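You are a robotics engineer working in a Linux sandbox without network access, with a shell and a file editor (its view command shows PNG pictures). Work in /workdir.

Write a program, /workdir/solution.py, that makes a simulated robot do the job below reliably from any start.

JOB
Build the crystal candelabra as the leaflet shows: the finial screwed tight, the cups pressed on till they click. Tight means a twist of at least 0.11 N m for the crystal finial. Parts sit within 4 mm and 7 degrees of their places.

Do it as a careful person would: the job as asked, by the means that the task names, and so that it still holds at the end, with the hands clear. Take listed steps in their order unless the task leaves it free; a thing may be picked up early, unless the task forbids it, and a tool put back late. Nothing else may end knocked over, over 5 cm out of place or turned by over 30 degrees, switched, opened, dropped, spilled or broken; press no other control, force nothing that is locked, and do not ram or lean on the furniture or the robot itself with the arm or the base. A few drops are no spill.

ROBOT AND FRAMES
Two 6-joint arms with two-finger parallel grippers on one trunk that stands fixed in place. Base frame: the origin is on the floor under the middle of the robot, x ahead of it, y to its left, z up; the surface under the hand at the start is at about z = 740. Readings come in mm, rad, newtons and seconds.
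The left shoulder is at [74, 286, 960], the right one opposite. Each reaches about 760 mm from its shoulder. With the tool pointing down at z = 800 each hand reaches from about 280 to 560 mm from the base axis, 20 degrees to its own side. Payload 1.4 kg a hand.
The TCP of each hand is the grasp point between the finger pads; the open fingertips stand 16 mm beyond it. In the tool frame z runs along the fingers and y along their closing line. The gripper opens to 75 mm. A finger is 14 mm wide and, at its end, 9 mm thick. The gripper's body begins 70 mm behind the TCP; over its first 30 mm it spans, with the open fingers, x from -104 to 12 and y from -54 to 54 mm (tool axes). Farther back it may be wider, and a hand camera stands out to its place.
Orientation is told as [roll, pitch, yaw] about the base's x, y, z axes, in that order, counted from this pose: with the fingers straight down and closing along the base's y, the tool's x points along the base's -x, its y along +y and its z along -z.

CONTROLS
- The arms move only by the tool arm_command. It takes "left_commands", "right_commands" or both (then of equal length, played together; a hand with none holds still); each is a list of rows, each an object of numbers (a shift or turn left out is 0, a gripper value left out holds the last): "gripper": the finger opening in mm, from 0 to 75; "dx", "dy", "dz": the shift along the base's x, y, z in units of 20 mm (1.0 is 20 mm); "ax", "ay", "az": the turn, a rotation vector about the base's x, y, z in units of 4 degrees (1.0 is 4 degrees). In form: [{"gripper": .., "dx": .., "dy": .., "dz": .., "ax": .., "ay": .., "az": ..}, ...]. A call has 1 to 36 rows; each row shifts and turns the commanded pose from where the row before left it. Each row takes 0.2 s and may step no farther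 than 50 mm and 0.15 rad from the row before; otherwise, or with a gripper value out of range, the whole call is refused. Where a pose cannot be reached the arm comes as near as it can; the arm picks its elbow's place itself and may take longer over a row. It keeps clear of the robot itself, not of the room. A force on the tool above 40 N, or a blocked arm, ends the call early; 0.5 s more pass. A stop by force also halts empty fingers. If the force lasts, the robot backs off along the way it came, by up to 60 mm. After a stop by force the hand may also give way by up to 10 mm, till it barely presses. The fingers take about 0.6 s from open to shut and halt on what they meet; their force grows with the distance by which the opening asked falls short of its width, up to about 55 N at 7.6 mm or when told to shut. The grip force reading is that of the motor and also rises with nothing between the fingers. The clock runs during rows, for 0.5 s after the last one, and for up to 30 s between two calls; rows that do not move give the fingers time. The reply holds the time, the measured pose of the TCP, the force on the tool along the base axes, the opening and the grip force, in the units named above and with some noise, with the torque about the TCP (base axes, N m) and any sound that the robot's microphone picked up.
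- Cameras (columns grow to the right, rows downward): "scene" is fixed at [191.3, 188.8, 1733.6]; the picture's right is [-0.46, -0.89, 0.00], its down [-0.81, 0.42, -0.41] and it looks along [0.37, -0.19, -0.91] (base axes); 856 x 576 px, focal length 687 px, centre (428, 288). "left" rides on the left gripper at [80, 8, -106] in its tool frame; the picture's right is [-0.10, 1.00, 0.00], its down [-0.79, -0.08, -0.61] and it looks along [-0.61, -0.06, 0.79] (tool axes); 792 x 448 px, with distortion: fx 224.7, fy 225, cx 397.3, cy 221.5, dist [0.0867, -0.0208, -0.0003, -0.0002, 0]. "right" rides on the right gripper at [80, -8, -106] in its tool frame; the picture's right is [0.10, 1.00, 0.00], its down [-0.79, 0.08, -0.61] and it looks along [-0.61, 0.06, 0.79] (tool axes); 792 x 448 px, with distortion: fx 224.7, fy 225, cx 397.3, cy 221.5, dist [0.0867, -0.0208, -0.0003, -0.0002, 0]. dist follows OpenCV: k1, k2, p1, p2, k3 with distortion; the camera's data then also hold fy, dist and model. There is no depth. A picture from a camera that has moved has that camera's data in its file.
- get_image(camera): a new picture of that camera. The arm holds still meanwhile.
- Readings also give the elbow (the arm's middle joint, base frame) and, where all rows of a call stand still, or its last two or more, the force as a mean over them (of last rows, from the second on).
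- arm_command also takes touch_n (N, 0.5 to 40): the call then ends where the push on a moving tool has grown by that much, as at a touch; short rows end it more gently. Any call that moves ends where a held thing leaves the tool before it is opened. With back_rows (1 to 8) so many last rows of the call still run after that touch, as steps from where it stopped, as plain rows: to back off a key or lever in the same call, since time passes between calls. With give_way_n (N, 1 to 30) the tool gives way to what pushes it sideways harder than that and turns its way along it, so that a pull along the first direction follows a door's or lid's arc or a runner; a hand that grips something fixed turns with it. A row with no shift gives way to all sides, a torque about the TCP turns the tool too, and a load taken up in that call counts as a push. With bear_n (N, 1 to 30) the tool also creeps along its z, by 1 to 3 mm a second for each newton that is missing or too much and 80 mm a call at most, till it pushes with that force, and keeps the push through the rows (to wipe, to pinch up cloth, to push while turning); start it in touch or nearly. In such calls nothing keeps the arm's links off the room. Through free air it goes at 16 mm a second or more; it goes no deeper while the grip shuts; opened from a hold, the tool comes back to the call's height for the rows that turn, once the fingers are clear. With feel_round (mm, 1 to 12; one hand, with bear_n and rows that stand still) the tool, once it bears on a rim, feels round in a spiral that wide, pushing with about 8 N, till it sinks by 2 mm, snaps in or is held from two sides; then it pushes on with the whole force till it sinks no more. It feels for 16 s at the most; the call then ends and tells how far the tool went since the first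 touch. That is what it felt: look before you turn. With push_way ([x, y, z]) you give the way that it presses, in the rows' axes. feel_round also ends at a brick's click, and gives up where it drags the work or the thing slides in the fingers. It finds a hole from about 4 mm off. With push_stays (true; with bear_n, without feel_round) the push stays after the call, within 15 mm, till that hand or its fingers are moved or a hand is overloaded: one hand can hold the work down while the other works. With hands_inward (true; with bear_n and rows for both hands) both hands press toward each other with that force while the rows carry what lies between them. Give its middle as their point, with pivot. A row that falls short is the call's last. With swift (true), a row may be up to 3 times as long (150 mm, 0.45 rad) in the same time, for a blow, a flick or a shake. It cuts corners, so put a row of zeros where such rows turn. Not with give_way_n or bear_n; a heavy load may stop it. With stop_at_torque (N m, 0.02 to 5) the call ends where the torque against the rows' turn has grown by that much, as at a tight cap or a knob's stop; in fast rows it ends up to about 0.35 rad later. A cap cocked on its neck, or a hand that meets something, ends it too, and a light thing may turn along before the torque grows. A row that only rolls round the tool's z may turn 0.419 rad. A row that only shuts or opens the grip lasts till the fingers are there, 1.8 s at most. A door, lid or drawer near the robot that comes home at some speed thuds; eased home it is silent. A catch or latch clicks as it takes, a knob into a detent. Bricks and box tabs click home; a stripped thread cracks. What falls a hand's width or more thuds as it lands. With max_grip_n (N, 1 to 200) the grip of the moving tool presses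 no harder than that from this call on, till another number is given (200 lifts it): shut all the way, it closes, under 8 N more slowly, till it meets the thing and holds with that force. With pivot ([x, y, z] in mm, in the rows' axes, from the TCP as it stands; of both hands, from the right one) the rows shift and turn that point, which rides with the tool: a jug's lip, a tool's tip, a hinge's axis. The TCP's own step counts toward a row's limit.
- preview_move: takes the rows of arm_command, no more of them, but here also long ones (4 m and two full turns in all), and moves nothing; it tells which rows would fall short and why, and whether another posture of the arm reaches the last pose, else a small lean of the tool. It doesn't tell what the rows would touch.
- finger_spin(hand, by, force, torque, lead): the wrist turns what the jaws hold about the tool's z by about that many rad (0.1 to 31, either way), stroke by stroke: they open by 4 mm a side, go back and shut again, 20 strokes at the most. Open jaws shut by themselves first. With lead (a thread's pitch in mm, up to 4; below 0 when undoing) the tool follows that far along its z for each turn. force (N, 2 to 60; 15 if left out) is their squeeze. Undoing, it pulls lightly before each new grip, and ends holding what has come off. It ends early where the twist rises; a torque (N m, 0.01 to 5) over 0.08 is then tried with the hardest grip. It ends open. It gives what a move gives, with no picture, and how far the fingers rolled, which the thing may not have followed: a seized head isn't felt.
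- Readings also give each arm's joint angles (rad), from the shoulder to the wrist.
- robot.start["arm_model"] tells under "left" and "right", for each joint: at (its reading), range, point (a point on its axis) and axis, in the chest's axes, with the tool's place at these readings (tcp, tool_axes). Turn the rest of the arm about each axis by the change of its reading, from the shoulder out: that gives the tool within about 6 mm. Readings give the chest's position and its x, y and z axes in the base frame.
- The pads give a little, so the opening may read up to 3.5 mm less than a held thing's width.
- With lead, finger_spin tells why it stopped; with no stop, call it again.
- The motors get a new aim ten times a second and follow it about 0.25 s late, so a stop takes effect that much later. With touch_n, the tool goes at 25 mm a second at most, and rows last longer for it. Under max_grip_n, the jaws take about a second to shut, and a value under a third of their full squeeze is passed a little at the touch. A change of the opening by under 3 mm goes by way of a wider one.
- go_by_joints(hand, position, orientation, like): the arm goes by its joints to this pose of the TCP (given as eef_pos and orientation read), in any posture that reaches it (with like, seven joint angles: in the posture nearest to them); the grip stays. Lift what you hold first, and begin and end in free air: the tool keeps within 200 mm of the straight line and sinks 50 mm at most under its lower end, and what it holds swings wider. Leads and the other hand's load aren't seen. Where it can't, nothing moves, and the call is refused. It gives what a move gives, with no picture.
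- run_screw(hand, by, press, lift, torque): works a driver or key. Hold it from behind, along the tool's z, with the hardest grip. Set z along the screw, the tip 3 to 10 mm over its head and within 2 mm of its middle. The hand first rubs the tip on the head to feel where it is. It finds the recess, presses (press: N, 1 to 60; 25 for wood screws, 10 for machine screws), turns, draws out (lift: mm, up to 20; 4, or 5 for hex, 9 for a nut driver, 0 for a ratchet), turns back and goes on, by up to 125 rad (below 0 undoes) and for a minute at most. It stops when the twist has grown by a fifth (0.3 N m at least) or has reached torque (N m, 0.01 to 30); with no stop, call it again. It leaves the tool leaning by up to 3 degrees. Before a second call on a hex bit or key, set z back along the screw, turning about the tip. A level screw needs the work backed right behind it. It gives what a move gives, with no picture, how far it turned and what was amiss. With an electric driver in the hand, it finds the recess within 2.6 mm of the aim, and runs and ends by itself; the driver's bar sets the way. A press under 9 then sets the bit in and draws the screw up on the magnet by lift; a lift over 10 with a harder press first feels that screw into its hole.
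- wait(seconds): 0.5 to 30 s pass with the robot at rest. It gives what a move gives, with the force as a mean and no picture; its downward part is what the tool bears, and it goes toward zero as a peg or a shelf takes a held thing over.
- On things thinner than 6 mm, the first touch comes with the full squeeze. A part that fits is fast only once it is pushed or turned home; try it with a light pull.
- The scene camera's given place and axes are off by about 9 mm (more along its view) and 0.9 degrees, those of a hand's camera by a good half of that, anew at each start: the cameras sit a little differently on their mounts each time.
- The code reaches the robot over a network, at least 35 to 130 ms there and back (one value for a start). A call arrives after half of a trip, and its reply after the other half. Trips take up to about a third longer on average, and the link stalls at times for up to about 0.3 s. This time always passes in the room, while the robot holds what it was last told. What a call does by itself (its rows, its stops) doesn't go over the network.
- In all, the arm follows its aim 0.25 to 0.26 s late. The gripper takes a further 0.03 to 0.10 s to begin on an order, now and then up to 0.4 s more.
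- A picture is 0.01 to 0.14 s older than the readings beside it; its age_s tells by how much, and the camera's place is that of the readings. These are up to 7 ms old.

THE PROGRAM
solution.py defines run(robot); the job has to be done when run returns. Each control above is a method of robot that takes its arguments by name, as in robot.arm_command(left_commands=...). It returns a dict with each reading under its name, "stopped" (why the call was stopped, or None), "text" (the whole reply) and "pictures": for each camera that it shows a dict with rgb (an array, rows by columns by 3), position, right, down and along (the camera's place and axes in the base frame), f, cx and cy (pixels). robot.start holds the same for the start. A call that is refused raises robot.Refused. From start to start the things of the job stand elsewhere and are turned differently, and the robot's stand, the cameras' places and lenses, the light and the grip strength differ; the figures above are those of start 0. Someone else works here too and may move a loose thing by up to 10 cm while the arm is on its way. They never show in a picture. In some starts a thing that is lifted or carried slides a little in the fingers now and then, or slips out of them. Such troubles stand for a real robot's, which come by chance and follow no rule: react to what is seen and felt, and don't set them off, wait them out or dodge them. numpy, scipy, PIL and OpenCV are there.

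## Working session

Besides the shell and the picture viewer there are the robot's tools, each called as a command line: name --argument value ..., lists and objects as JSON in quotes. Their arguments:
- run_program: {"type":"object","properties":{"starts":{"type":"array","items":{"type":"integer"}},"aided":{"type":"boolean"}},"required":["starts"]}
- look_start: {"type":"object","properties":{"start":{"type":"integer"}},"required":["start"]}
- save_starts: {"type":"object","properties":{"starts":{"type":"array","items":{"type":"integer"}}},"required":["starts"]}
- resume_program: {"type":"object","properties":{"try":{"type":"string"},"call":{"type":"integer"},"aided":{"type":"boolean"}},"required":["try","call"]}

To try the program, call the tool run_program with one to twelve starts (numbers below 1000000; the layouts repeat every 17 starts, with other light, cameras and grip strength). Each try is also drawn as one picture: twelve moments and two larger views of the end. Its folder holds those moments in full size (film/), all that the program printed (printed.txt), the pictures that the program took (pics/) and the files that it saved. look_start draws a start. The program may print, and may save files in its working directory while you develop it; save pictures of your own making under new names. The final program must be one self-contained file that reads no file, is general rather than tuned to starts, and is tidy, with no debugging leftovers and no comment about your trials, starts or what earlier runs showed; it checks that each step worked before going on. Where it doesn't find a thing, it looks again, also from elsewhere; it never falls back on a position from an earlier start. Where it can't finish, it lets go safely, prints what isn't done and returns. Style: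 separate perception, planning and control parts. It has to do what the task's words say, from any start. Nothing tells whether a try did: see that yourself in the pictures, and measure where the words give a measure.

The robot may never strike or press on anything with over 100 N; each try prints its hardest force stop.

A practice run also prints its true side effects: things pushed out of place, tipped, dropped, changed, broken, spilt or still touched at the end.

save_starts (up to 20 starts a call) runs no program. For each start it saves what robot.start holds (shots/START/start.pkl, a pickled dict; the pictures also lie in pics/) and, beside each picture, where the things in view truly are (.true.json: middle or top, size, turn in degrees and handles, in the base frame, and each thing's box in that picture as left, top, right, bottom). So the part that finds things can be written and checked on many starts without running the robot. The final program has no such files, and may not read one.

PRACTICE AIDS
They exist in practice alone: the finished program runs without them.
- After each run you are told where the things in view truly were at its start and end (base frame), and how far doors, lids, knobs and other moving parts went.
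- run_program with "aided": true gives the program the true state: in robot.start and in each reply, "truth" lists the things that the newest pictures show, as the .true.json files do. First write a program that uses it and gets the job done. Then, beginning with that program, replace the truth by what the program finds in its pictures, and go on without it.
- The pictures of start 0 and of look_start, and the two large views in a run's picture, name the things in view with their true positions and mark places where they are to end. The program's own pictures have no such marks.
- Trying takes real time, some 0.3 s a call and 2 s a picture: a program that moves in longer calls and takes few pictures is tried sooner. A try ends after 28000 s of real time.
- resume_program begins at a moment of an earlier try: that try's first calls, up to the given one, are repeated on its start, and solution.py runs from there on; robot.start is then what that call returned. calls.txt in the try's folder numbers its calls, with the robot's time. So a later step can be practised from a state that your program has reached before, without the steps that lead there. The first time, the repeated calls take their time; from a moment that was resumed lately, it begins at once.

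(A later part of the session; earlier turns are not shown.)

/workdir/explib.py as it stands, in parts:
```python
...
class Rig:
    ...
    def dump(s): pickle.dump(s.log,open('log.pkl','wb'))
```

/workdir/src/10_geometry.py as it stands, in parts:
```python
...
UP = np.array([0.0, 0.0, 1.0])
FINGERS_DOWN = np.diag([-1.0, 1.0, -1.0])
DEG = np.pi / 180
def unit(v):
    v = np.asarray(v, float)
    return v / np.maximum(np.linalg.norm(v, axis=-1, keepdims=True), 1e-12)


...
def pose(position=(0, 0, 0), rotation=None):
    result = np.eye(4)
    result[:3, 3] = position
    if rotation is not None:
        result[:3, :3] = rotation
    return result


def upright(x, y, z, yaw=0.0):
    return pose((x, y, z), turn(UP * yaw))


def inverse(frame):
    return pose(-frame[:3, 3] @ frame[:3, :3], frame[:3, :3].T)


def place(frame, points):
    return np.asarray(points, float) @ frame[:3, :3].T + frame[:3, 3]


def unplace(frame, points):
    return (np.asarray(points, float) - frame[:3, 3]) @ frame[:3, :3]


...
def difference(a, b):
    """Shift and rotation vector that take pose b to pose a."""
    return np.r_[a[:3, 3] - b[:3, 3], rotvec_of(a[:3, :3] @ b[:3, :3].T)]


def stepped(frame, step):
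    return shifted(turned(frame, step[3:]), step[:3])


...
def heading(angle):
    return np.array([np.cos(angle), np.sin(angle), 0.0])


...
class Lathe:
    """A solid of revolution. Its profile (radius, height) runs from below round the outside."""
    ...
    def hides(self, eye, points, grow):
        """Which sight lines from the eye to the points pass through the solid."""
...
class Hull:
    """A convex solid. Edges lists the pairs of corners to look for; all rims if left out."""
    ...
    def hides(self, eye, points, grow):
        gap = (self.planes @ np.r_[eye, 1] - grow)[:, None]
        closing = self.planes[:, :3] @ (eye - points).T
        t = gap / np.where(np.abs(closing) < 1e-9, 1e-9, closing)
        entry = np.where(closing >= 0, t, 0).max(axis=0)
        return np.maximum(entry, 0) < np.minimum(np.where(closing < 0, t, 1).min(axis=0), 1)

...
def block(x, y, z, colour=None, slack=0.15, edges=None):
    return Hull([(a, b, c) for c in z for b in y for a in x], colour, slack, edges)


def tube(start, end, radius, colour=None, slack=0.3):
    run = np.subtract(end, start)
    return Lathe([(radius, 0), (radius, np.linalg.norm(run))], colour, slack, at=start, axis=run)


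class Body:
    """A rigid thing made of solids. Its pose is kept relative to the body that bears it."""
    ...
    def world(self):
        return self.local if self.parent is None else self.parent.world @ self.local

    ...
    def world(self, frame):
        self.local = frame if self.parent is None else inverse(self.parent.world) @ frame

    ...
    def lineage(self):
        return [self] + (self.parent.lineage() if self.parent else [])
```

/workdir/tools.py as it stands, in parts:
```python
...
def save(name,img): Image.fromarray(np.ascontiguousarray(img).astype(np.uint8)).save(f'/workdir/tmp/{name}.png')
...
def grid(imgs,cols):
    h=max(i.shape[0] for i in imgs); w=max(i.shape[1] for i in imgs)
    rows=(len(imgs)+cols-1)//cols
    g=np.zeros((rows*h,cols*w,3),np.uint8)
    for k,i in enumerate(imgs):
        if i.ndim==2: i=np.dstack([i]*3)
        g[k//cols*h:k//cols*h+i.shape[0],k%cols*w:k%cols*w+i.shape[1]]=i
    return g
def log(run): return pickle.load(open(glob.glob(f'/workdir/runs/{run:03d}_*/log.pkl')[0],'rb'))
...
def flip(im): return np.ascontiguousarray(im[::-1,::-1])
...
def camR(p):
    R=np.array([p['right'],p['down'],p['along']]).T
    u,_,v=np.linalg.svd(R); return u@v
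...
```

View /workdir/tmp/a.png

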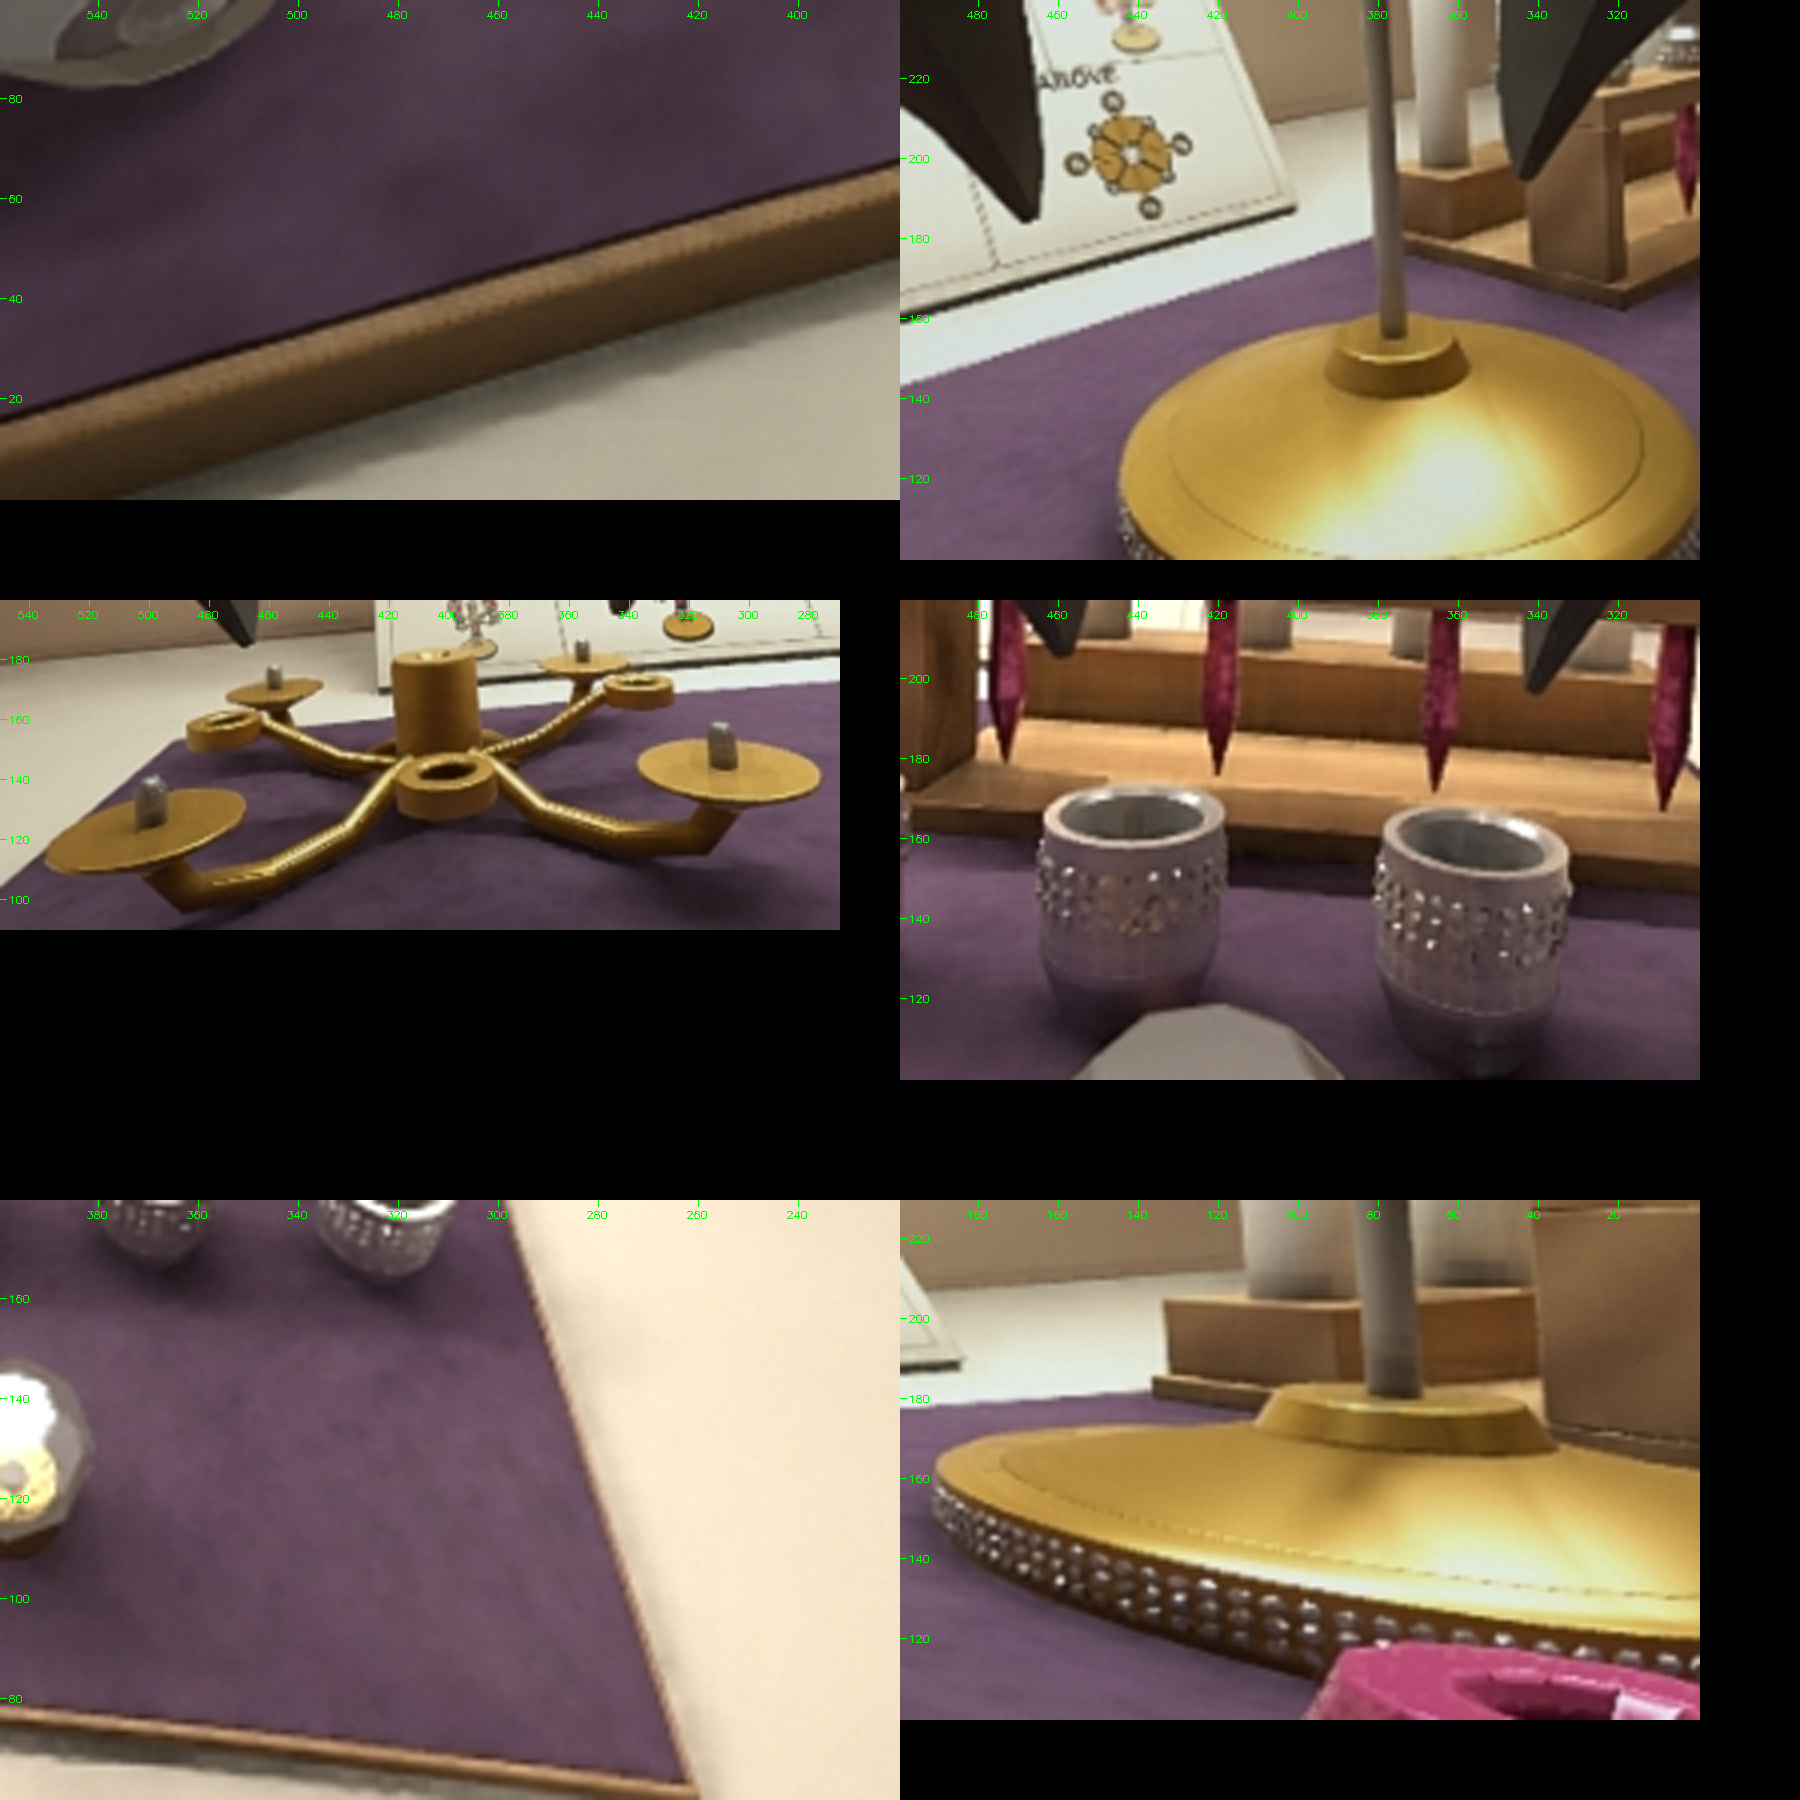

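```bash
cd /workdir/src; cat > 30_fit.py <<'EOF'
# ====================================================================== perception


def step_up(value, low, high):
    return np.clip((value - low) / (high - low), 0, 1)


class View:
    """One picture, with the body that stands for its camera."""

    def __init__(self, picture, camera):
        self.camera = camera
        self.rgb = picture['rgb'].astype(np.float32)
        self.size = np.array(self.rgb.shape[1::-1])
        self.focal = np.array([picture['f'], picture.get('fy', picture['f'])])
        self.middle = np.array([picture['cx'], picture['cy']])
        self.lens = np.array(picture.get('dist', np.zeros(5)), float)
        self.colours = self._classify()

    def _classify(self):
        """For each of the kit's colours, how well each pixel matches it, from 0 to 1."""
        smooth = cv2.GaussianBlur(self.rgb, (0, 0), 0.6) + 3
        red, green, blue = np.moveaxis(np.log(smooth), 2, 0)
        warm, purple, light = red - blue, (red + blue) / 2 - green, smooth.max(axis=2)
        pale = (light < 245) & (np.abs(purple) < 0.12) & (warm < 0.4) & (warm > -0.15)
        pale &= light >= np.percentile(light[pale], 75) if pale.any() else False
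        white = np.median(light[pale]) if pale.any() else 180.0
        if pale.any():
            warm = warm - np.clip(np.median(warm[pale]), 0.05, 0.3)
            purple = purple - np.clip(np.median(purple[pale]), -0.08, 0.03)
        glare = step_up(light, 235, 250)
        felt = step_up(purple, 0.1, 0.2) * step_up(warm, 0.3, 0.15)
        return {
            'felt': felt,
            'gold': np.maximum(step_up(warm, 0.45, 0.7) * step_up(purple, 0.08, 0.0), 0.4 * glare),
            'wood': step_up(warm, 0.25, 0.45) * step_up(purple, 0.12, 0.04),
            'pink': step_up(purple, 0.2, 0.32) * step_up(warm, 0.15, 0.3),
            'dark': step_up(light / white, 0.55, 0.4) * step_up(np.abs(warm), 0.4, 0.25) * (1 - felt),
            'pale': step_up(purple, 0.22, 0.12) * step_up(warm, 0.5, 0.3),
        }

    def project(self, points):
        """Pixels of world points; far outside the picture for points beyond the lens's field."""
        local = unplace(self.camera.world, points)
        depth = np.maximum(local[..., 2], 1e-3)
        x, y = local[..., 0] / depth, local[..., 1] / depth
        square = x * x + y * y
        k1, k2, p1, p2 = self.lens[:4]
        gain = 1 + square * (k1 + k2 * square)
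        pixels = np.stack([x * gain + 2 * p1 * x * y + p2 * (square + 2 * x * x),
                           y * gain + 2 * p2 * x * y + p1 * (square + 2 * y * y)], -1)
        return np.where(square[..., None] < 3.3, pixels * self.focal + self.middle, -1e4)

    def pixel_rates(self, points):
        """How the pixels change with the points: an array of 2 x 3 matrices."""
        base = self.project(points)
        return np.stack([self.project(points + 0.01 * axis) - base for axis in np.eye(3)], -1) * 100

    def rays(self, pixels):
        matrix = np.array([[self.focal[0], 0, self.middle[0]], [0, self.focal[1], self.middle[1]],
                           [0, 0, 1]])
        flat = cv2.undistortPointsIter(np.array(pixels, float).reshape(-1, 1, 2), matrix, self.lens,
                                       None, None, (cv2.TERM_CRITERIA_COUNT, 20, 0))[:, 0]
        return np.c_[flat, np.ones(len(flat))] @ self.camera.world[:3, :3].T

    def on_level(self, pixels, height):
        rays = self.rays(pixels)
        eye = self.camera.position
        return eye + rays * ((height - eye[2]) / np.minimum(rays[:, 2], -1e-3))[:, None]

    def shows(self, pixels, border=3):
        return ((pixels > border) & (pixels < self.size - 1 - border)).all(axis=-1)

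    def read(self, image, pixels):
        """The image's values at the pixels, an array of rows by columns by 2."""
        pixels = pixels.astype(np.float32)
        return cv2.remap(image, pixels[..., 0], pixels[..., 1], cv2.INTER_LINEAR,
                         borderMode=cv2.BORDER_REPLICATE)

    def hidden(self, points, bodies, owners=None):
        """Which of the points lie behind one of the bodies."""
        hidden = np.zeros(len(points), bool)
        distance = np.linalg.norm(points - self.camera.position, axis=1)
        for index, body in enumerate(bodies):
            frame = body.world
            eye, local = unplace(frame, self.camera.position), unplace(frame, points)
            rays = (local - eye) / distance[:, None]
            for solid in body.solids:
                if solid.hollow:
                    continue
                offset = solid.centre - eye
                along = np.clip(rays @ offset, 0, distance)
                near = offset @ offset - 2 * along * (rays @ offset) + along ** 2
                near = (near < (solid.radius + 3) ** 2) & ~hidden
                own = owners == index if owners is not None else np.zeros(len(points), bool)
                for chosen, grow in ((near & own, -0.3), (near & ~own, 1.2)):
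                    if chosen.any():
                        ends = local[chosen] - rays[chosen] * (1.0 if grow < 0 else 6.0)
                        hidden[chosen] = solid.hides(eye, ends, grow)
        return hidden


class Outline:
    """The edges that a view should show of the bodies, as points with normals in the picture."""

    def __init__(self, view, bodies, others=(), spacing=3.5):
        self.view, self.bodies = view, list(bodies)
        rows, self.solids = [np.zeros((0, 11))], []
        for index, body in enumerate(self.bodies):
            frame = body.world
            eye = unplace(frame, view.camera.position)
            for solid in body.solids:
                if solid.slack is None:
                    continue
                away = max(np.linalg.norm(solid.centre - eye), 60)
                parts = solid.outline(eye, spacing * away / view.focal[0])
                labels = np.tile((index, len(self.solids)), (len(parts[0]), 1))
                self.solids.append(solid)
                rows.append(np.c_[place(frame, parts[0]), parts[1] @ frame[:3, :3].T,
                                  parts[2] @ frame[:3, :3].T, labels])
        rows = np.vstack(rows)
        rows = rows[view.shows(view.project(rows[:, :3]))]
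        rows = rows[~view.hidden(rows[:, :3], self.bodies + list(others), rows[:, 9])]
        self.points, self.owner, self.solid = rows[:, :3], *rows[:, 9:].T.astype(int)
        self.pixels, rates = view.project(self.points), view.pixel_rates(self.points)
        self.normal = unit(np.einsum('nij,nj->ni', rates, rows[:, 3:6])[:, ::-1] * (1, -1))
        self.rate = np.einsum('ni,nij->nj', self.normal, rates)
        side = np.einsum('nj,nj->n', self.rate, rows[:, 6:9])
        self.normal[side < 0] *= -1
        self.rate[side < 0] *= -1
        self.rim = side != 0
        slack = np.array([self.solids[k].slack for k in self.solid])
        self.noise = np.hypot(0.4, slack * np.linalg.norm(self.rate, axis=1))
        self.colour = np.array([self.solids[k].colour or '' for k in self.solid])
        self.frames = [body.world for body in self.bodies]

    def evidence(self, reach):
        """Offsets along the normals, and how much each looks like the edge that is sought."""
        offsets = np.arange(-reach - 1, reach + 1.01, 0.5)
        if not len(self.points):
            return offsets[2:-2], *np.zeros((2, 0, len(offsets) - 4))
        line = self.pixels[:, None] + offsets[:, None] * self.normal[:, None]
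        beside = 1.3 * self.normal[:, None, ::-1] * (1, -1)
        profile = sum(self.view.read(self.view.rgb, line + k * beside) for k in (-1, 0, 1)) / 3
        change = np.linalg.norm(profile[:, 3:] - profile[:, :-3], axis=2)
        contrast = (change[:, 1:] + change[:, :-1]) / 2
        level = 5 + 0.06 * profile[:, 2:-2].mean(axis=2)
        trust = contrast ** 2 / (contrast ** 2 + level ** 2)
        trust *= np.sqrt(contrast / (contrast.max(axis=1, keepdims=True) + 1e-6))
        line = line[:, 2:-2]
        for colour, match in self.view.colours.items():
            chosen = (self.colour == colour) & self.rim
            if chosen.any():
                depth = 1.8 * self.normal[chosen, None]
                inside = self.view.read(match, line[chosen] - depth)
                outside = self.view.read(match, line[chosen] + depth)
                trust[chosen] *= (0.1 + 0.9 * inside) * (1 - 0.6 * outside * inside)
        return offsets[2:-2], contrast, trust * self.view.shows(line, 1)

    def search(self, reach, keep=4):
        """Finds the best few edges across each point."""
        offsets, contrast, trust = self.evidence(reach)
        before, here, after = contrast[:, :-2], contrast[:, 1:-1], contrast[:, 2:]
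        trust = trust[:, 1:-1] * ((here > before) & (here >= after))
        peak = offsets[1:-1] + 0.25 * (before - after) / np.minimum(before - 2 * here + after, -1e-6)
        best = np.argsort(-trust, axis=1)[:, :keep]
        self.found = np.clip(np.take_along_axis(peak, best, 1), -reach, reach)
        self.trust = np.take_along_axis(trust, best, 1)

    def misfit(self, blur):
        """With the bodies where they are now: the points, their pixel errors and their weights."""
        points = self.points.copy()
        for index, body in enumerate(self.bodies):
            chosen = self.owner == index
            points[chosen] = place(body.world @ inverse(self.frames[index]), points[chosen])
        moved = np.einsum('ni,ni->n', self.view.project(points) - self.pixels, self.normal)
        errors = self.found - moved[:, None]
        odds = self.trust * np.exp(-0.5 * errors ** 2 / (blur ** 2 + self.noise[:, None] ** 2))
        total = odds.sum(axis=1) + 1e-12
        return points, (odds * errors).sum(axis=1) / total, total / (total + 0.15)

    def jacobian(self, points, body):
        """How the points' pixels move across the edges with a step of the body."""
        sign = np.array([body in other.lineage() for other in self.bodies], float)[self.owner]
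        sign -= body in self.view.camera.lineage()
        return sign[:, None] * np.c_[self.rate, np.cross(points - body.position, self.rate)]

    def support(self, body):
        """The share of the body's expected edges that the picture bears out, and their number."""
        chosen = self.owner == self.bodies.index(body)
        weights = self.misfit(0.6)[2][chosen]
        return (weights.mean() if len(weights) else 0.0), len(weights)


def freedom(shift, lean_deg=0.0, yaw_deg=0.0, lift=None):
    """How far a body may be from where it is thought to be, as one standard deviation."""
    lift = shift if lift is None else lift
    return np.maximum([shift, shift, lift, lean_deg * DEG, lean_deg * DEG, yaw_deg * DEG], 1e-5)


def fit(views, bodies, loose, reaches=(7, 3), others=()):
    """Moves the loose bodies until the outlines match the views. Returns the outlines."""
    start = {body: body.local for body in loose}
    prior = np.concatenate(list(loose.values())) ** -2.0
    for reach in reaches:
        outlines = [Outline(view, bodies, others) for view in views]
        for outline in outlines:
            outline.search(reach)
        for blur in np.geomspace(reach / 2, max(reach / 8, 0.5), 6):
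            drift = [difference(body.world, (body.parent.world if body.parent else np.eye(4))
                                @ start[body]) for body in loose]
            matrix, vector = np.diag(prior), -prior * np.concatenate(drift)
            for outline in outlines:
                points, errors, weights = outline.misfit(blur)
                jacobian = np.hstack([outline.jacobian(points, body) for body in loose])
                weighted = jacobian.T * weights / (3 * outline.noise ** 2 + blur ** 2)
                matrix += weighted @ jacobian
                vector += weighted @ errors
            steps = np.linalg.solve(matrix, vector).reshape(-1, 6)
            for body, step in sorted(zip(loose, steps), key=lambda pair: -len(pair[0].lineage())):
                body.world = stepped(body.world, step)
    for body, deviation in zip(loose, np.sqrt(np.diag(np.linalg.inv(matrix))).reshape(-1, 6)):
        body.doubt = deviation
    return outlines


EOF
cd /workdir; cat > devkit.py <<'EOF'
exec(open('/workdir/src/10_geometry.py').read()); exec(open('/workdir/src/30_fit.py').read())
from tools import log,pics,save,grid,flip,crop,camR,start,truth
import json,os,pickle
D=dict(mx0=355,mx1=645,my0=-345,my1=345,mz=748,bin=3,bz=746.5,
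 f_r0=60,f_z0=10,f_r1=57,f_z1=13,f_r2=50,f_z2=16,f_r3=14,f_z3=25,f_r4=11,f_z4=31,f_rod=3.5,f_zr=168,f_thr=3,f_zt=177,f_top=180,f_rt=1.8,
 b_r0=10,b_r1=19.3,b_z1=11,b_z2=23,b_h=34, s_r=14.3,s_h=13,s_in=5, p_r0=10,p_r1=14,p_z1=14,p_z2=30,p_h=44,
 c_hub=11,c_h=44,c_in=5,c_R=85,c_pan=18,c_pz=26,c_pt=1.5,c_pin=2.5,c_pinz=35,c_rr=60,c_ro=10,c_ri=6,c_rz0=28,c_rz1=33,
 a_r=3,a_r0=10,a_z0=20,a_r1=35,a_z1=8,a_r2=60,a_z2=4,a_r3=80,a_z3=8,a_r4=85,a_z4=24,g_r=2,g_z0=16,g_r1=30,g_z1=18,g_r2=51,g_z2=30,
 n_r0=10,n_r1=8.5,n_z1=14,n_r2=15,n_z2=22,n_z3=32,n_r4=8,n_h=39,
 u_r0=10,u_r1=13.6,u_z1=10,u_h=32,u_in=11.3,
 d_r1=4.5,d_z1=14,d_r2=3.5,d_zh=60,d_rh=8.5,d_z3=69,d_r4=5,d_h=74,
 k_r=10.5,k_z1=97,k_r2=4.5,k_h=105,
 rx0=517,rx1=553,ry0=-337,ry1=-128,rz0=812,rz1=820,rbx1=628,rbz=753,rleg=12,rcx0=592,rcz=778)
if os.path.exists('/workdir/D.json'): D.update(json.load(open('/workdir/D.json')))
def shapes(D):
    d=type('d',(),D); S={}
    S['mat']=[block((d.mx0,d.mx1),(d.my0,d.my1),(d.mz-1.5,d.mz),'felt',edges=[(4,5),(5,7),(7,6),(6,4)])]
    S['foot']=[Lathe([(0,0),(d.f_r0,0),(d.f_r0,d.f_z0),(d.f_r1,d.f_z1),(d.f_r2,d.f_z2),(d.f_r3,d.f_z3),(d.f_r4,d.f_z4),(0,d.f_z4)],'gold',creases=(4,)),
       Lathe([(d.f_rod,d.f_z4),(d.f_rod,d.f_zr),(d.f_thr,d.f_zr),(d.f_thr,d.f_zt),(d.f_rt,d.f_top),(0,d.f_top)])]
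    S['ball']=[Lathe([(0,0),(d.b_r0,0),(d.b_r1,d.b_z1),(d.b_r1,d.b_z2),(d.b_r0,d.b_h),(0,d.b_h)],slack=.5)]
    S['spacer']=[Lathe([(0,0),(d.s_r,0),(d.s_r,d.s_h),(d.s_in,d.s_h),(0,d.s_h)],slack=.3,creases=(1,2))]
    S['barrel']=[Lathe([(0,0),(d.p_r0,0),(d.p_r1,d.p_z1),(d.p_r1,d.p_z2),(d.p_r0,d.p_h),(0,d.p_h)],'pink',slack=.3)]
    cr=[Lathe([(0,0),(d.c_hub,0),(d.c_hub,d.c_h),(0,d.c_h)],'gold')]
    for k in range(4):
        a=heading(k*np.pi/2); b=heading((k+.5)*np.pi/2)
        cr+=[Lathe([(0,d.c_pz-d.c_pt),(d.c_pan,d.c_pz-d.c_pt),(d.c_pan,d.c_pz),(0,d.c_pz)],'gold',at=a*d.c_R),
             Lathe([(d.c_pin,d.c_pz),(d.c_pin,d.c_pinz),(0,d.c_pinz)],at=a*d.c_R,slack=.3),
             Lathe([(0,d.c_rz0),(d.c_ro,d.c_rz0),(d.c_ro,d.c_rz1),(0,d.c_rz1)],'gold',at=b*d.c_rr)]
        A=[(d.a_r0,d.a_z0),(d.a_r1,d.a_z1),(d.a_r2,d.a_z2),(d.a_r3,d.a_z3),(d.a_r4,d.a_z4)]; G=[(d.a_r0,d.g_z0),(d.g_r1,d.g_z1),(d.g_r2,d.g_z2)]
        cr+=[tube(a*p[0]+UP*p[1],a*q[0]+UP*q[1],d.a_r,'gold') for p,q in zip(A,A[1:])]+[tube(b*p[0]+UP*p[1],b*q[0]+UP*q[1],d.g_r,'gold') for p,q in zip(G,G[1:])]
    S['crown']=cr
    S['finial']=[Lathe([(0,0),(d.n_r0,0),(d.n_r1,d.n_z1)],'gold'),Lathe([(d.n_r1,d.n_z1),(d.n_r2,d.n_z2),(d.n_r2,d.n_z3),(d.n_r4,d.n_h),(0,d.n_h)],slack=.6)]
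    S['cup']=[Lathe([(0,0),(d.u_r0,0),(d.u_r1,d.u_z1),(d.u_r1,d.u_h),(d.u_in,d.u_h),(0,d.u_h)],slack=.25,creases=(2,3))]
    S['drop']=[Lathe([(0,0),(d.d_r1,d.d_z1),(d.d_r2,d.d_zh)],'pink',slack=.3),Lathe([(0,d.d_zh),(d.d_rh,d.d_zh),(d.d_rh,d.d_z3),(d.d_r4,d.d_h),(0,d.d_h)],slack=.3)]
    S['candle']=[Lathe([(0,0),(d.k_r,0),(d.k_r,d.k_z1),(d.k_r2,d.k_h),(0,d.k_h)],'pale')]
    S['rack']=[block((d.rx0,d.rx1),(d.ry0,d.ry1),(d.rz0,d.rz1),'wood'),block((d.rx0,d.rbx1),(d.ry0,d.ry1),(748,d.rbz),'wood'),
       block((d.rx0,d.rx1),(d.ry0,d.ry0+d.rleg),(d.rbz,d.rz0),'wood'),block((d.rx0,d.rx1),(d.ry1-d.rleg,d.ry1),(d.rbz,d.rz0),'wood'),block((d.rcx0,d.rbx1),(d.ry0,d.ry1),(d.rbz,d.rcz),'wood')]
    return S
def layout(S,T=None):
    B=[Body('mat',S['mat']),Body('rack',S['rack']),Body('foot',S['foot'],upright(495,-5,748)),Body('crown',S['crown'],upright(540,230,748,np.pi/4)),
      Body('ball',S['ball'],upright(390,295,748)),Body('spacer',S['spacer'],upright(390,220,748)),Body('barrel',S['barrel'],upright(390,150,748)),Body('finial',S['finial'],upright(383,-230,748))]
    for y in (-150,-205,-260,-315): B+=[Body('cup',S['cup'],upright(455,y,748)),Body('drop',S['drop'],upright(535,y,760)),Body('candle',S['candle'],upright(610,y,756))]
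    if T:
        for t in T:
            if 'barrel' in t['name']: B[6].world=upright(*t['centre'][:2],748)
    return B
def finger(side,w,grow=0):
    pts=[(7,0,16),(7,2.7,16),(-8,0,16),(-8,2.7,16),(7,7.5,-11),(7,24.5,-50),(7,24.5,-66),(7,0,-66),(-45,0,-29),(-90,0,-62),(-90,24.5,-62),(-90,24.5,-70),(-90,0,-70)]
    return Hull([(x,side*(y+w/2),z) for x,y,z in pts],'dark',None)
def gripper(w): return [finger(1,w),finger(-1,w),block((-104,16),(-54,54),(-100,-58),'dark',None),Lathe([(32,-190),(32,-100)],slack=None,at=(-44,0,0))]
def draw(view,outlines=None,bodies=None,others=(),k=2,box=None):
    im=cv2.resize(view.rgb.astype(np.uint8),None,fx=k,fy=k,interpolation=cv2.INTER_CUBIC)
    o=Outline(view,bodies,others); o.search(3); w=o.misfit(.6)[2]
    for (u,v),ww in zip(o.pixels,w): cv2.circle(im,(int((u+.5)*k*8-4),int((v+.5)*k*8-4)),8,(0,255,0) if ww>.4 else (255,60,60),-1,cv2.LINE_AA,3)
    if box: im=im[box[1]*k:box[3]*k,box[0]*k:box[2]*k]
    return flip(im)
def records(run):
    L=log(run); out=[]; last=None
    for d in L:
        if 'left_eef_pos' in d: last=d
        if 'pictures' in d:
            for c,p in d['pictures'].items():
                if c!='scene' and last is not None: out.append(dict(cam=c,pic=p,rd=last,truth=d.get('truth'),tag=d['tag'],run=run))
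    return out
def toolpose(rd,h): return pose(rd[h+'_eef_pos'],Rotation.from_euler('xyz',rd[h+'_orientation']).as_matrix()@FINGERS_DOWN)
def mkview(r):
    hand=Body('hand',gripper(r['rd'][r['cam']+'_width']),toolpose(r['rd'],r['cam'])); p=r['pic']
    cam=Body('cam',(),pose(p['position'],camR(p)),hand); return View(p,cam),hand
EOF
cat > t1.py <<'EOF'
from devkit import *
import time
S=shapes(D); out=[]
R=records(5)
for i in (8,13,19,23,25,29):
    r=R[i]; B=layout(S,r['truth']); v,hand=mkview(r); T0=hand.world; t=time.time()
    o=fit([v],B,{hand:freedom(8,4,4)},(30,20,12,6,3),[hand])
    d=difference(hand.world,T0); print(i,r['cam'],d[:3],d[3:]/DEG,len(o[0].points),round(time.time()-t,2))
    out.append(draw(v,bodies=B,others=[hand],k=2,box=(150,0,650,300)))
save('a',grid(out,2))
EOF
python3 t1.py
```

```text
8 left [ 0.53 -4.74  5.97] [-0.39  3.06  0.82] 804 0.43
13 left [-1.85 -4.05 -2.83] [-0.17  2.56  0.22] 841 0.43
19 left [-3.72  4.38 -5.89] [1.1  2.25 0.38] 781 0.36
23 right [-7.86 -4.58 -4.59] [ 1.69 -1.03 -0.16] 974 0.43
25 right [-7.24 -6.9   2.59] [ 0.93 -0.38 -0.56] 1217 0.47
29 right [-5.88 -7.35  1.13] [ 1.07 -0.28 -0.52] 1103 0.42
```

View /workdir/tmp/a.png

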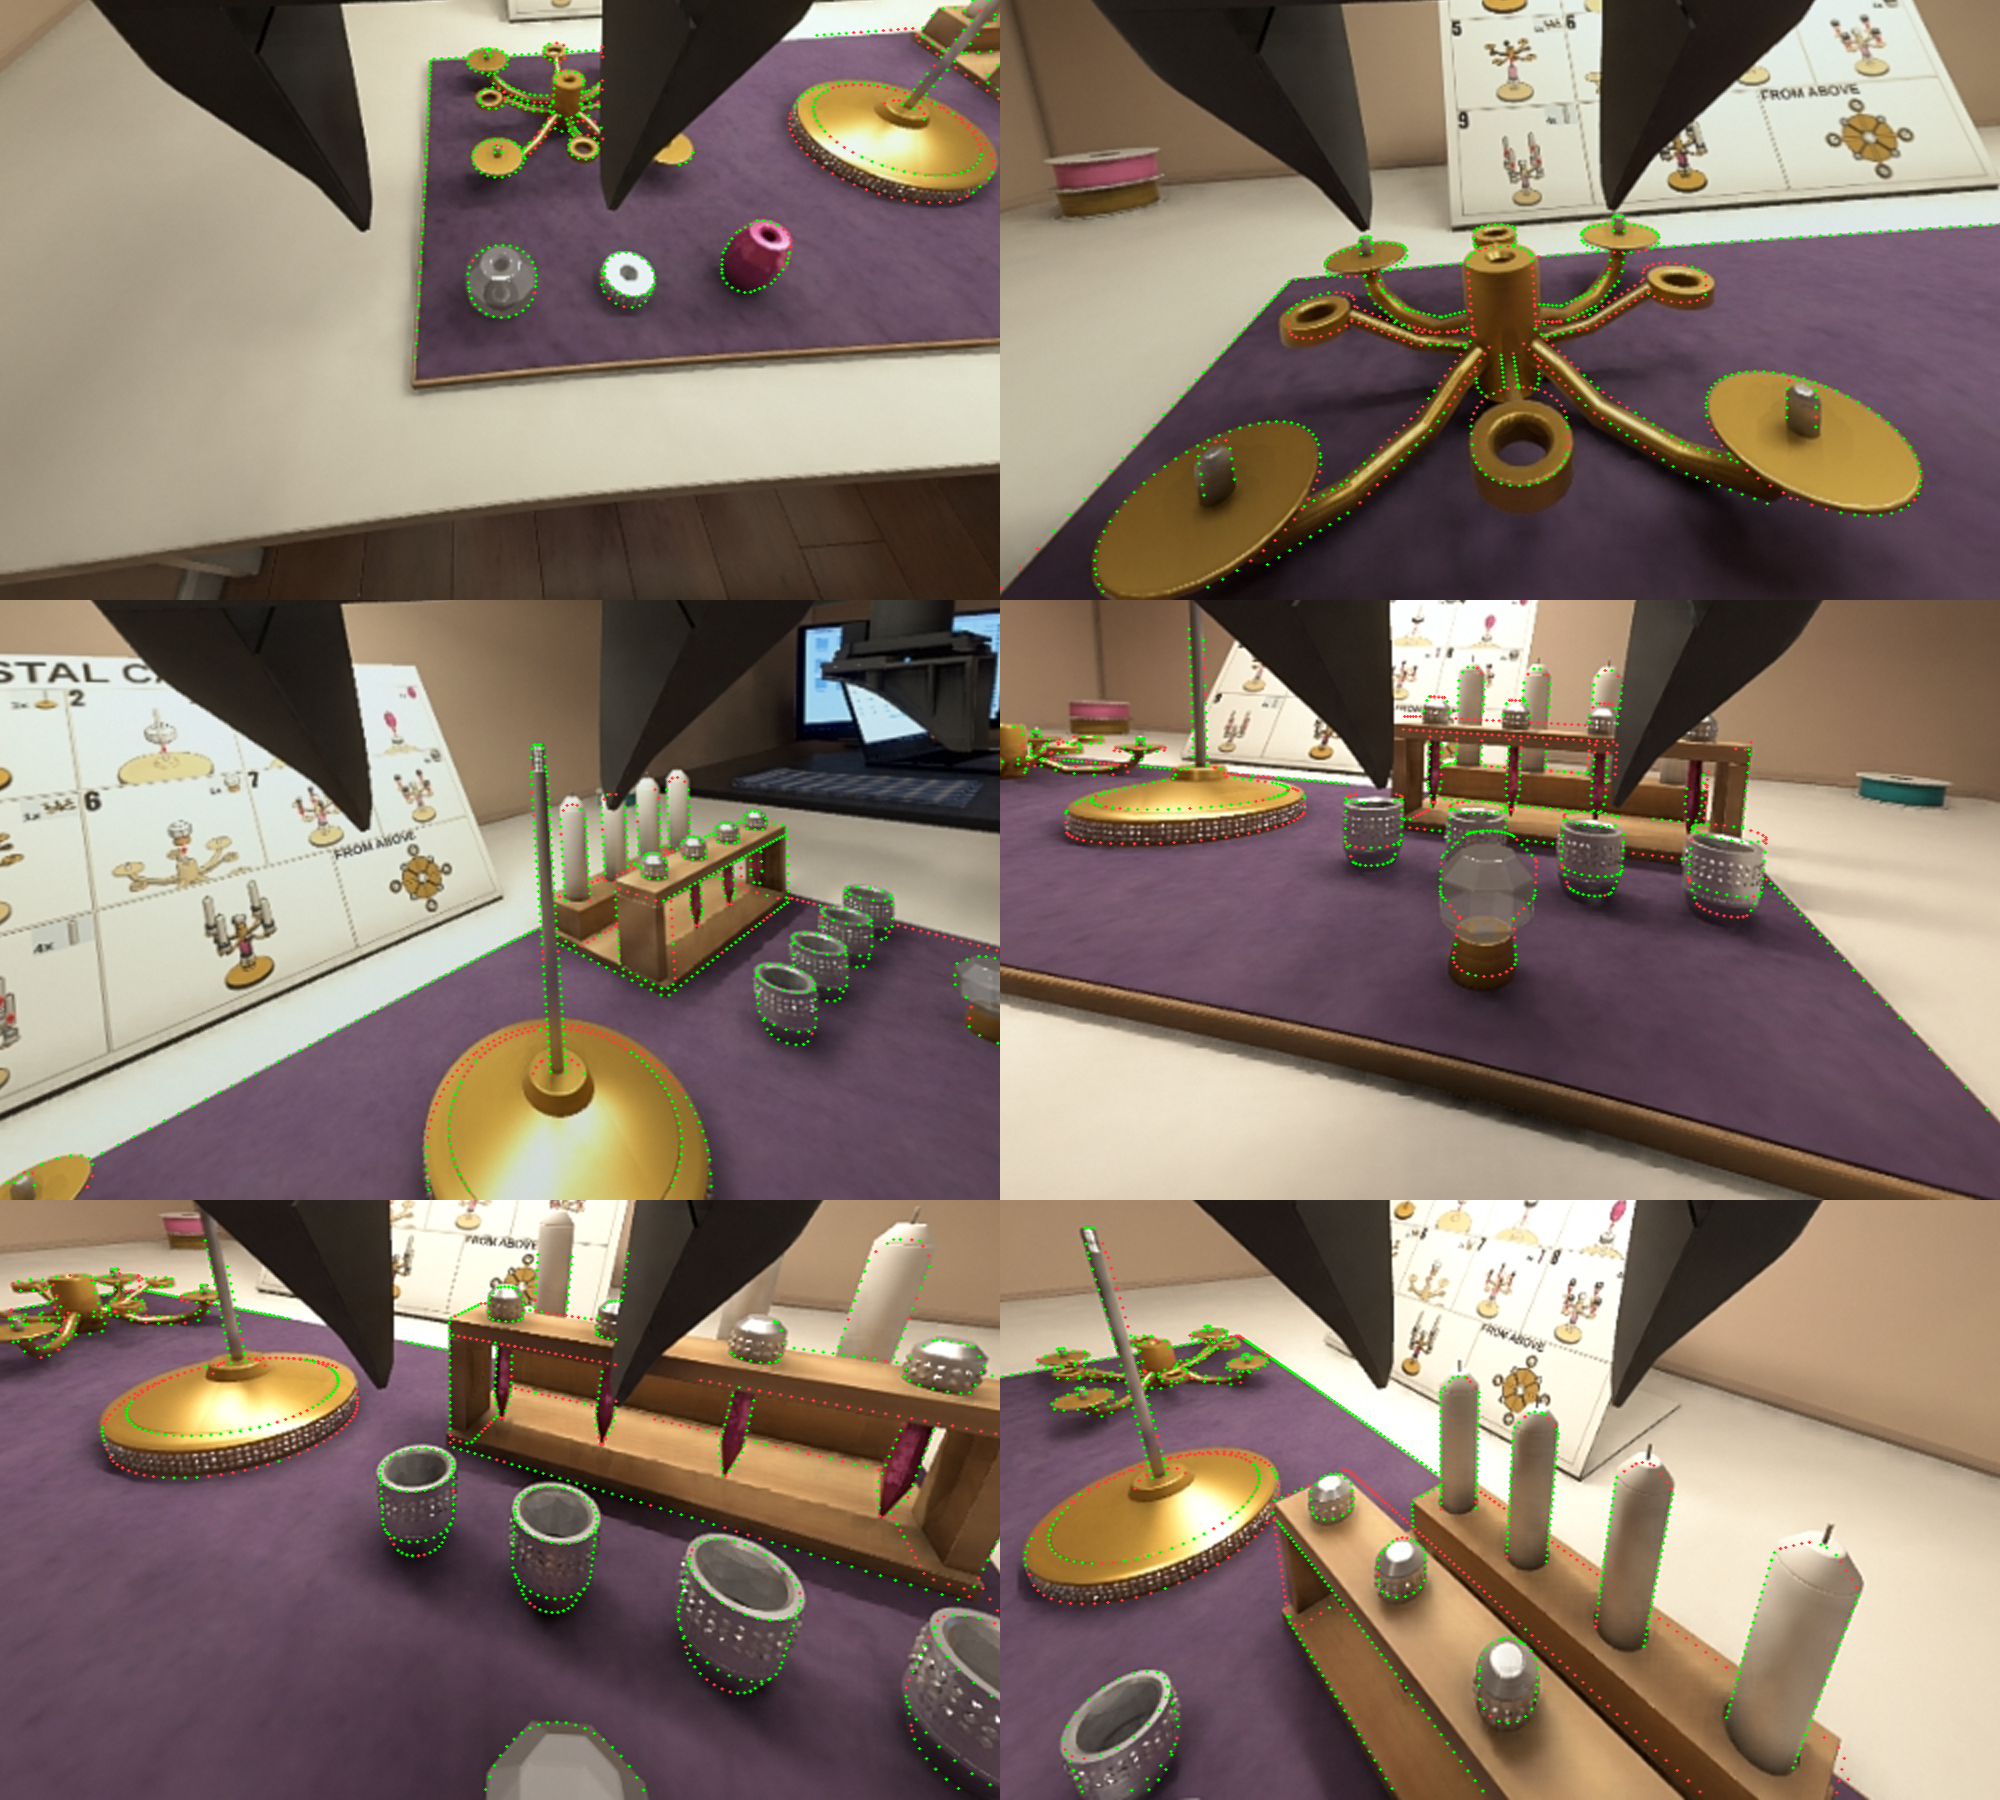

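```bash
cd /workdir; cat > ba.py <<'EOF'
from devkit import *
from scipy.spatial import cKDTree
import sys
FIX={'mz','bin','bz','f_r0','f_top','b_h','s_h','p_h','n_h','u_h','d_h','c_in','c_ri','a_r0','c_pt'}
def sig(s): return (s.profile.tobytes()+s.frame.tobytes()) if isinstance(s,Lathe) else s.corners.tobytes()
def run_ba(V,scheds,names=None):
    global D
    names=names or [k for k in D if k not in FIX]; D0=dict(D)
    for reach,blur in scheds:
        S=shapes(D); pert={}
        for j,k in enumerate(names):
            S2=shapes({**D,k:D[k]+.02})
            for nm in S:
                for a,b in zip(S[nm],S2[nm]):
                    if sig(a)!=sig(b): pert.setdefault(id(a),[]).append((j,b))
        n=len(names)+3; A=np.diag(np.r_[np.ones(len(names))/2.0**2,1/2.**2,1/2.**2,1/2.**2]); g=np.zeros(n); keep=[]; tot=[]
        for r,v,hand,T0,mk in V:
            B=mk(S); o=Outline(v,B,[hand],spacing=4); o.search(reach); pts,e,w=o.misfit(blur)
            if len(pts)<30: continue
            J=np.zeros((len(pts),n)); Jc=o.jacobian(pts,hand)
            for si in np.unique(o.solid):
                sol=o.solids[si]; m=np.nonzero(o.solid==si)[0]; b=B[o.owner[m[0]]]; eye=unplace(b.world,v.camera.position); sp=4*max(np.linalg.norm(sol.centre-eye),60)/v.focal[0]
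                for j,s2 in pert.get(id(sol),()):
                    X=place(b.world,s2.outline(eye,sp)[0])
                    if not len(X): continue
                    d,i=cKDTree(X).query(pts[m]); ok=d<.15
                    J[m[ok],j]=np.einsum('ni,ni->n',X[i[ok]]-pts[m[ok]],o.rate[m[ok]])/.02
            if LENS:
                J[:,-3]=np.einsum('ni,ni->n',o.normal,o.pixels-v.middle)/v.focal[0]; J[:,-2:]=o.normal
            W=w/(3*o.noise**2+blur**2); pr=freedom(10,5,5)**-2
            Hc=(Jc.T*W)@Jc+np.diag(pr); gc=(Jc.T*W)@e-pr*difference(hand.world,T0); X=(Jc.T*W)@J; Hi=np.linalg.inv(Hc)
            A+=(J.T*W)@J-X.T@Hi@X; g+=(J.T*W)@e-X.T@Hi@gc; keep.append((hand,Hi,gc,X,v)); tot.append((w.mean(),np.sqrt((w*e*e).sum()/w.sum())))
        x=np.linalg.solve(A,g); sd=np.sqrt(np.diag(np.linalg.inv(A)))
        for j,k in enumerate(names): D[k]=round(D[k]+float(np.clip(1.3*x[j],-2,2)),3)
        for hand,Hi,gc,X,v in keep:
            hand.world=stepped(hand.world,Hi@(gc-X@x)); v.focal=v.focal+x[-3]; v.middle=v.middle+x[-2:]
        print(reach,np.mean(tot,0),V[0][1].focal,V[0][1].middle,flush=True)
    print('  '.join(f'{k}={D[k]:.1f}({s:.1f})' for k,s in zip(names,sd)))
    json.dump(D,open('D.json','w'))
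LENS=False
def load(runs):
    V=[]; S=shapes(D)
    for run in runs:
        for r in records(run):
            if r['tag']=='grip': continue
            v,hand=mkview(r); T0=hand.world; mk=(lambda S,T=r['truth']:layout(S,T))
            o=fit([v],mk(S),{hand:freedom(8,4,4)},(30,20,12,6,3),[hand]); w=o[0].misfit(.6)[2].mean()
            if w>.3: V.append((r,v,hand,T0,mk))
            else: print('drop',run,r['cam'],w)
    return V
if __name__=='__main__':
    V=load((3,5)); run_ba(V,[(6,2.5),(6,2),(5,2),(5,1.5),(4,1.2),(4,1),(3,1),(3,.7),(3,.6)])
    S=shapes(D); R=[x for x in V if x[0]['run']==5]
    save('a',grid([draw(R[i][1],bodies=R[i][4](S),others=[R[i][2]],k=2,box=(150,0,650,300)) for i in (10,13,19,23,25,29)],2))
EOF
time python3 ba.py
```

```text
6 [0.78 1.18] [224.7 225. ] [397.3 221.5]
6 [0.77 0.86] [224.7 225. ] [397.3 221.5]
5 [0.78 0.79] [224.7 225. ] [397.3 221.5]
5 [0.76 0.68] [224.7 225. ] [397.3 221.5]
4 [0.75 0.61] [224.7 225. ] [397.3 221.5]
4 [0.74 0.53] [224.7 225. ] [397.3 221.5]
3 [0.74 0.52] [224.7 225. ] [397.3 221.5]
3 [0.71 0.47] [224.7 225. ] [397.3 221.5]
3 [0.7  0.44] [224.7 225. ] [397.3 221.5]
mx0=346.9(0.1)  mx1=642.6(0.1)  my0=-353.1(0.1)  my1=343.0(0.1)  f_z0=13.8(0.1)  f_r1=56.5(1.5)  f_z1=16.3(1.0)  f_r2=52.4(0.0)  f_z2=18.7(0.0)  f_r3=16.4(0.6)  f_z3=25.9(0.9)  f_r4=11.7(0.3)  f_z4=34.6(0.2)  f_rod=2.9(0.0)  f_zr=169.0(0.1)  f_thr=1.0(0.1)  f_zt=180.2(0.2)  f_rt=-0.6(0.2)  b_r0=10.7(0.1)  b_r1=19.5(0.1)  b_z1=9.9(0.3)  b_z2=23.4(0.3)  s_r=14.1(0.1)  s_in=5.0(2.0)  p_r0=9.7(0.1)  p_r1=14.2(0.1)  p_z1=12.2(0.5)  p_z2=30.9(0.4)  c_hub=12.6(0.0)  c_h=43.3(0.1)  c_R=84.9(0.0)  c_pan=17.4(0.0)  c_pz=26.4(0.1)  c_pin=2.8(0.1)  c_pinz=32.7(0.1)  c_rr=61.9(0.1)  c_ro=10.2(0.0)  c_rz0=30.4(0.1)  c_rz1=30.9(0.1)  a_r=3.2(0.0)  a_z0=16.4(0.2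)  a_r1=37.3(0.5)  a_z1=4.8(0.2)  a_r2=58.7(1.0)  a_z2=4.5(0.2)  a_r3=78.3(0.3)  a_z3=8.7(0.2)  a_r4=87.0(1.0)  a_z4=23.2(1.8)  g_r=2.1(0.0)  g_z0=12.2(0.2)  g_r1=29.4(0.7)  g_z1=16.3(0.3)  g_r2=51.7(1.8)  g_z2=28.2(0.9)  n_r0=10.7(0.1)  n_r1=8.9(0.3)  n_z1=16.6(1.1)  n_r2=14.6(0.1)  n_z2=20.3(0.3)  n_z3=32.0(0.3)  n_r4=8.7(0.2)  u_r0=10.5(0.1)  u_r1=14.5(0.0)  u_z1=10.7(0.1)  u_in=11.3(2.0)  d_r1=4.5(0.1)  d_z1=17.3(0.4)  d_r2=3.2(0.2)  d_zh=58.2(0.1)  d_rh=9.1(0.0)  d_z3=69.5(0.1)  d_r4=4.6(0.2)  k_r=10.6(0.0)  k_z1=102.1(0.2)  k_r2=4.7(0.2)  k_h=110.2(0.1)  rx0=519.1(0.1)  rx1=550.7(0.1)  ry0=-338.3(0.1)  ry1=-126.5(0.1)  rz0=808.3(0.1)  rz1=818.0(0.1)  rbx1=632.8(0.3)  rbz=756.3(0.1)  rleg=9.1(0.1)  rcx0=587.9(0.2)  rcz=778.4(0.2)Traceback (most recent call last):
  File "/workdir/ba.py", line 54, in <module>
    save('a',grid([draw(R[i][1],bodies=R[i][4](S),others=[R[i][2]],k=2,box=(150,0,650,300)) for i in (10,13,19,23,25,29)],2))
                        ~^^^
IndexError: list index out of range

real	2m15.221s
user	2m57.036s
sys	0m1.155s
```

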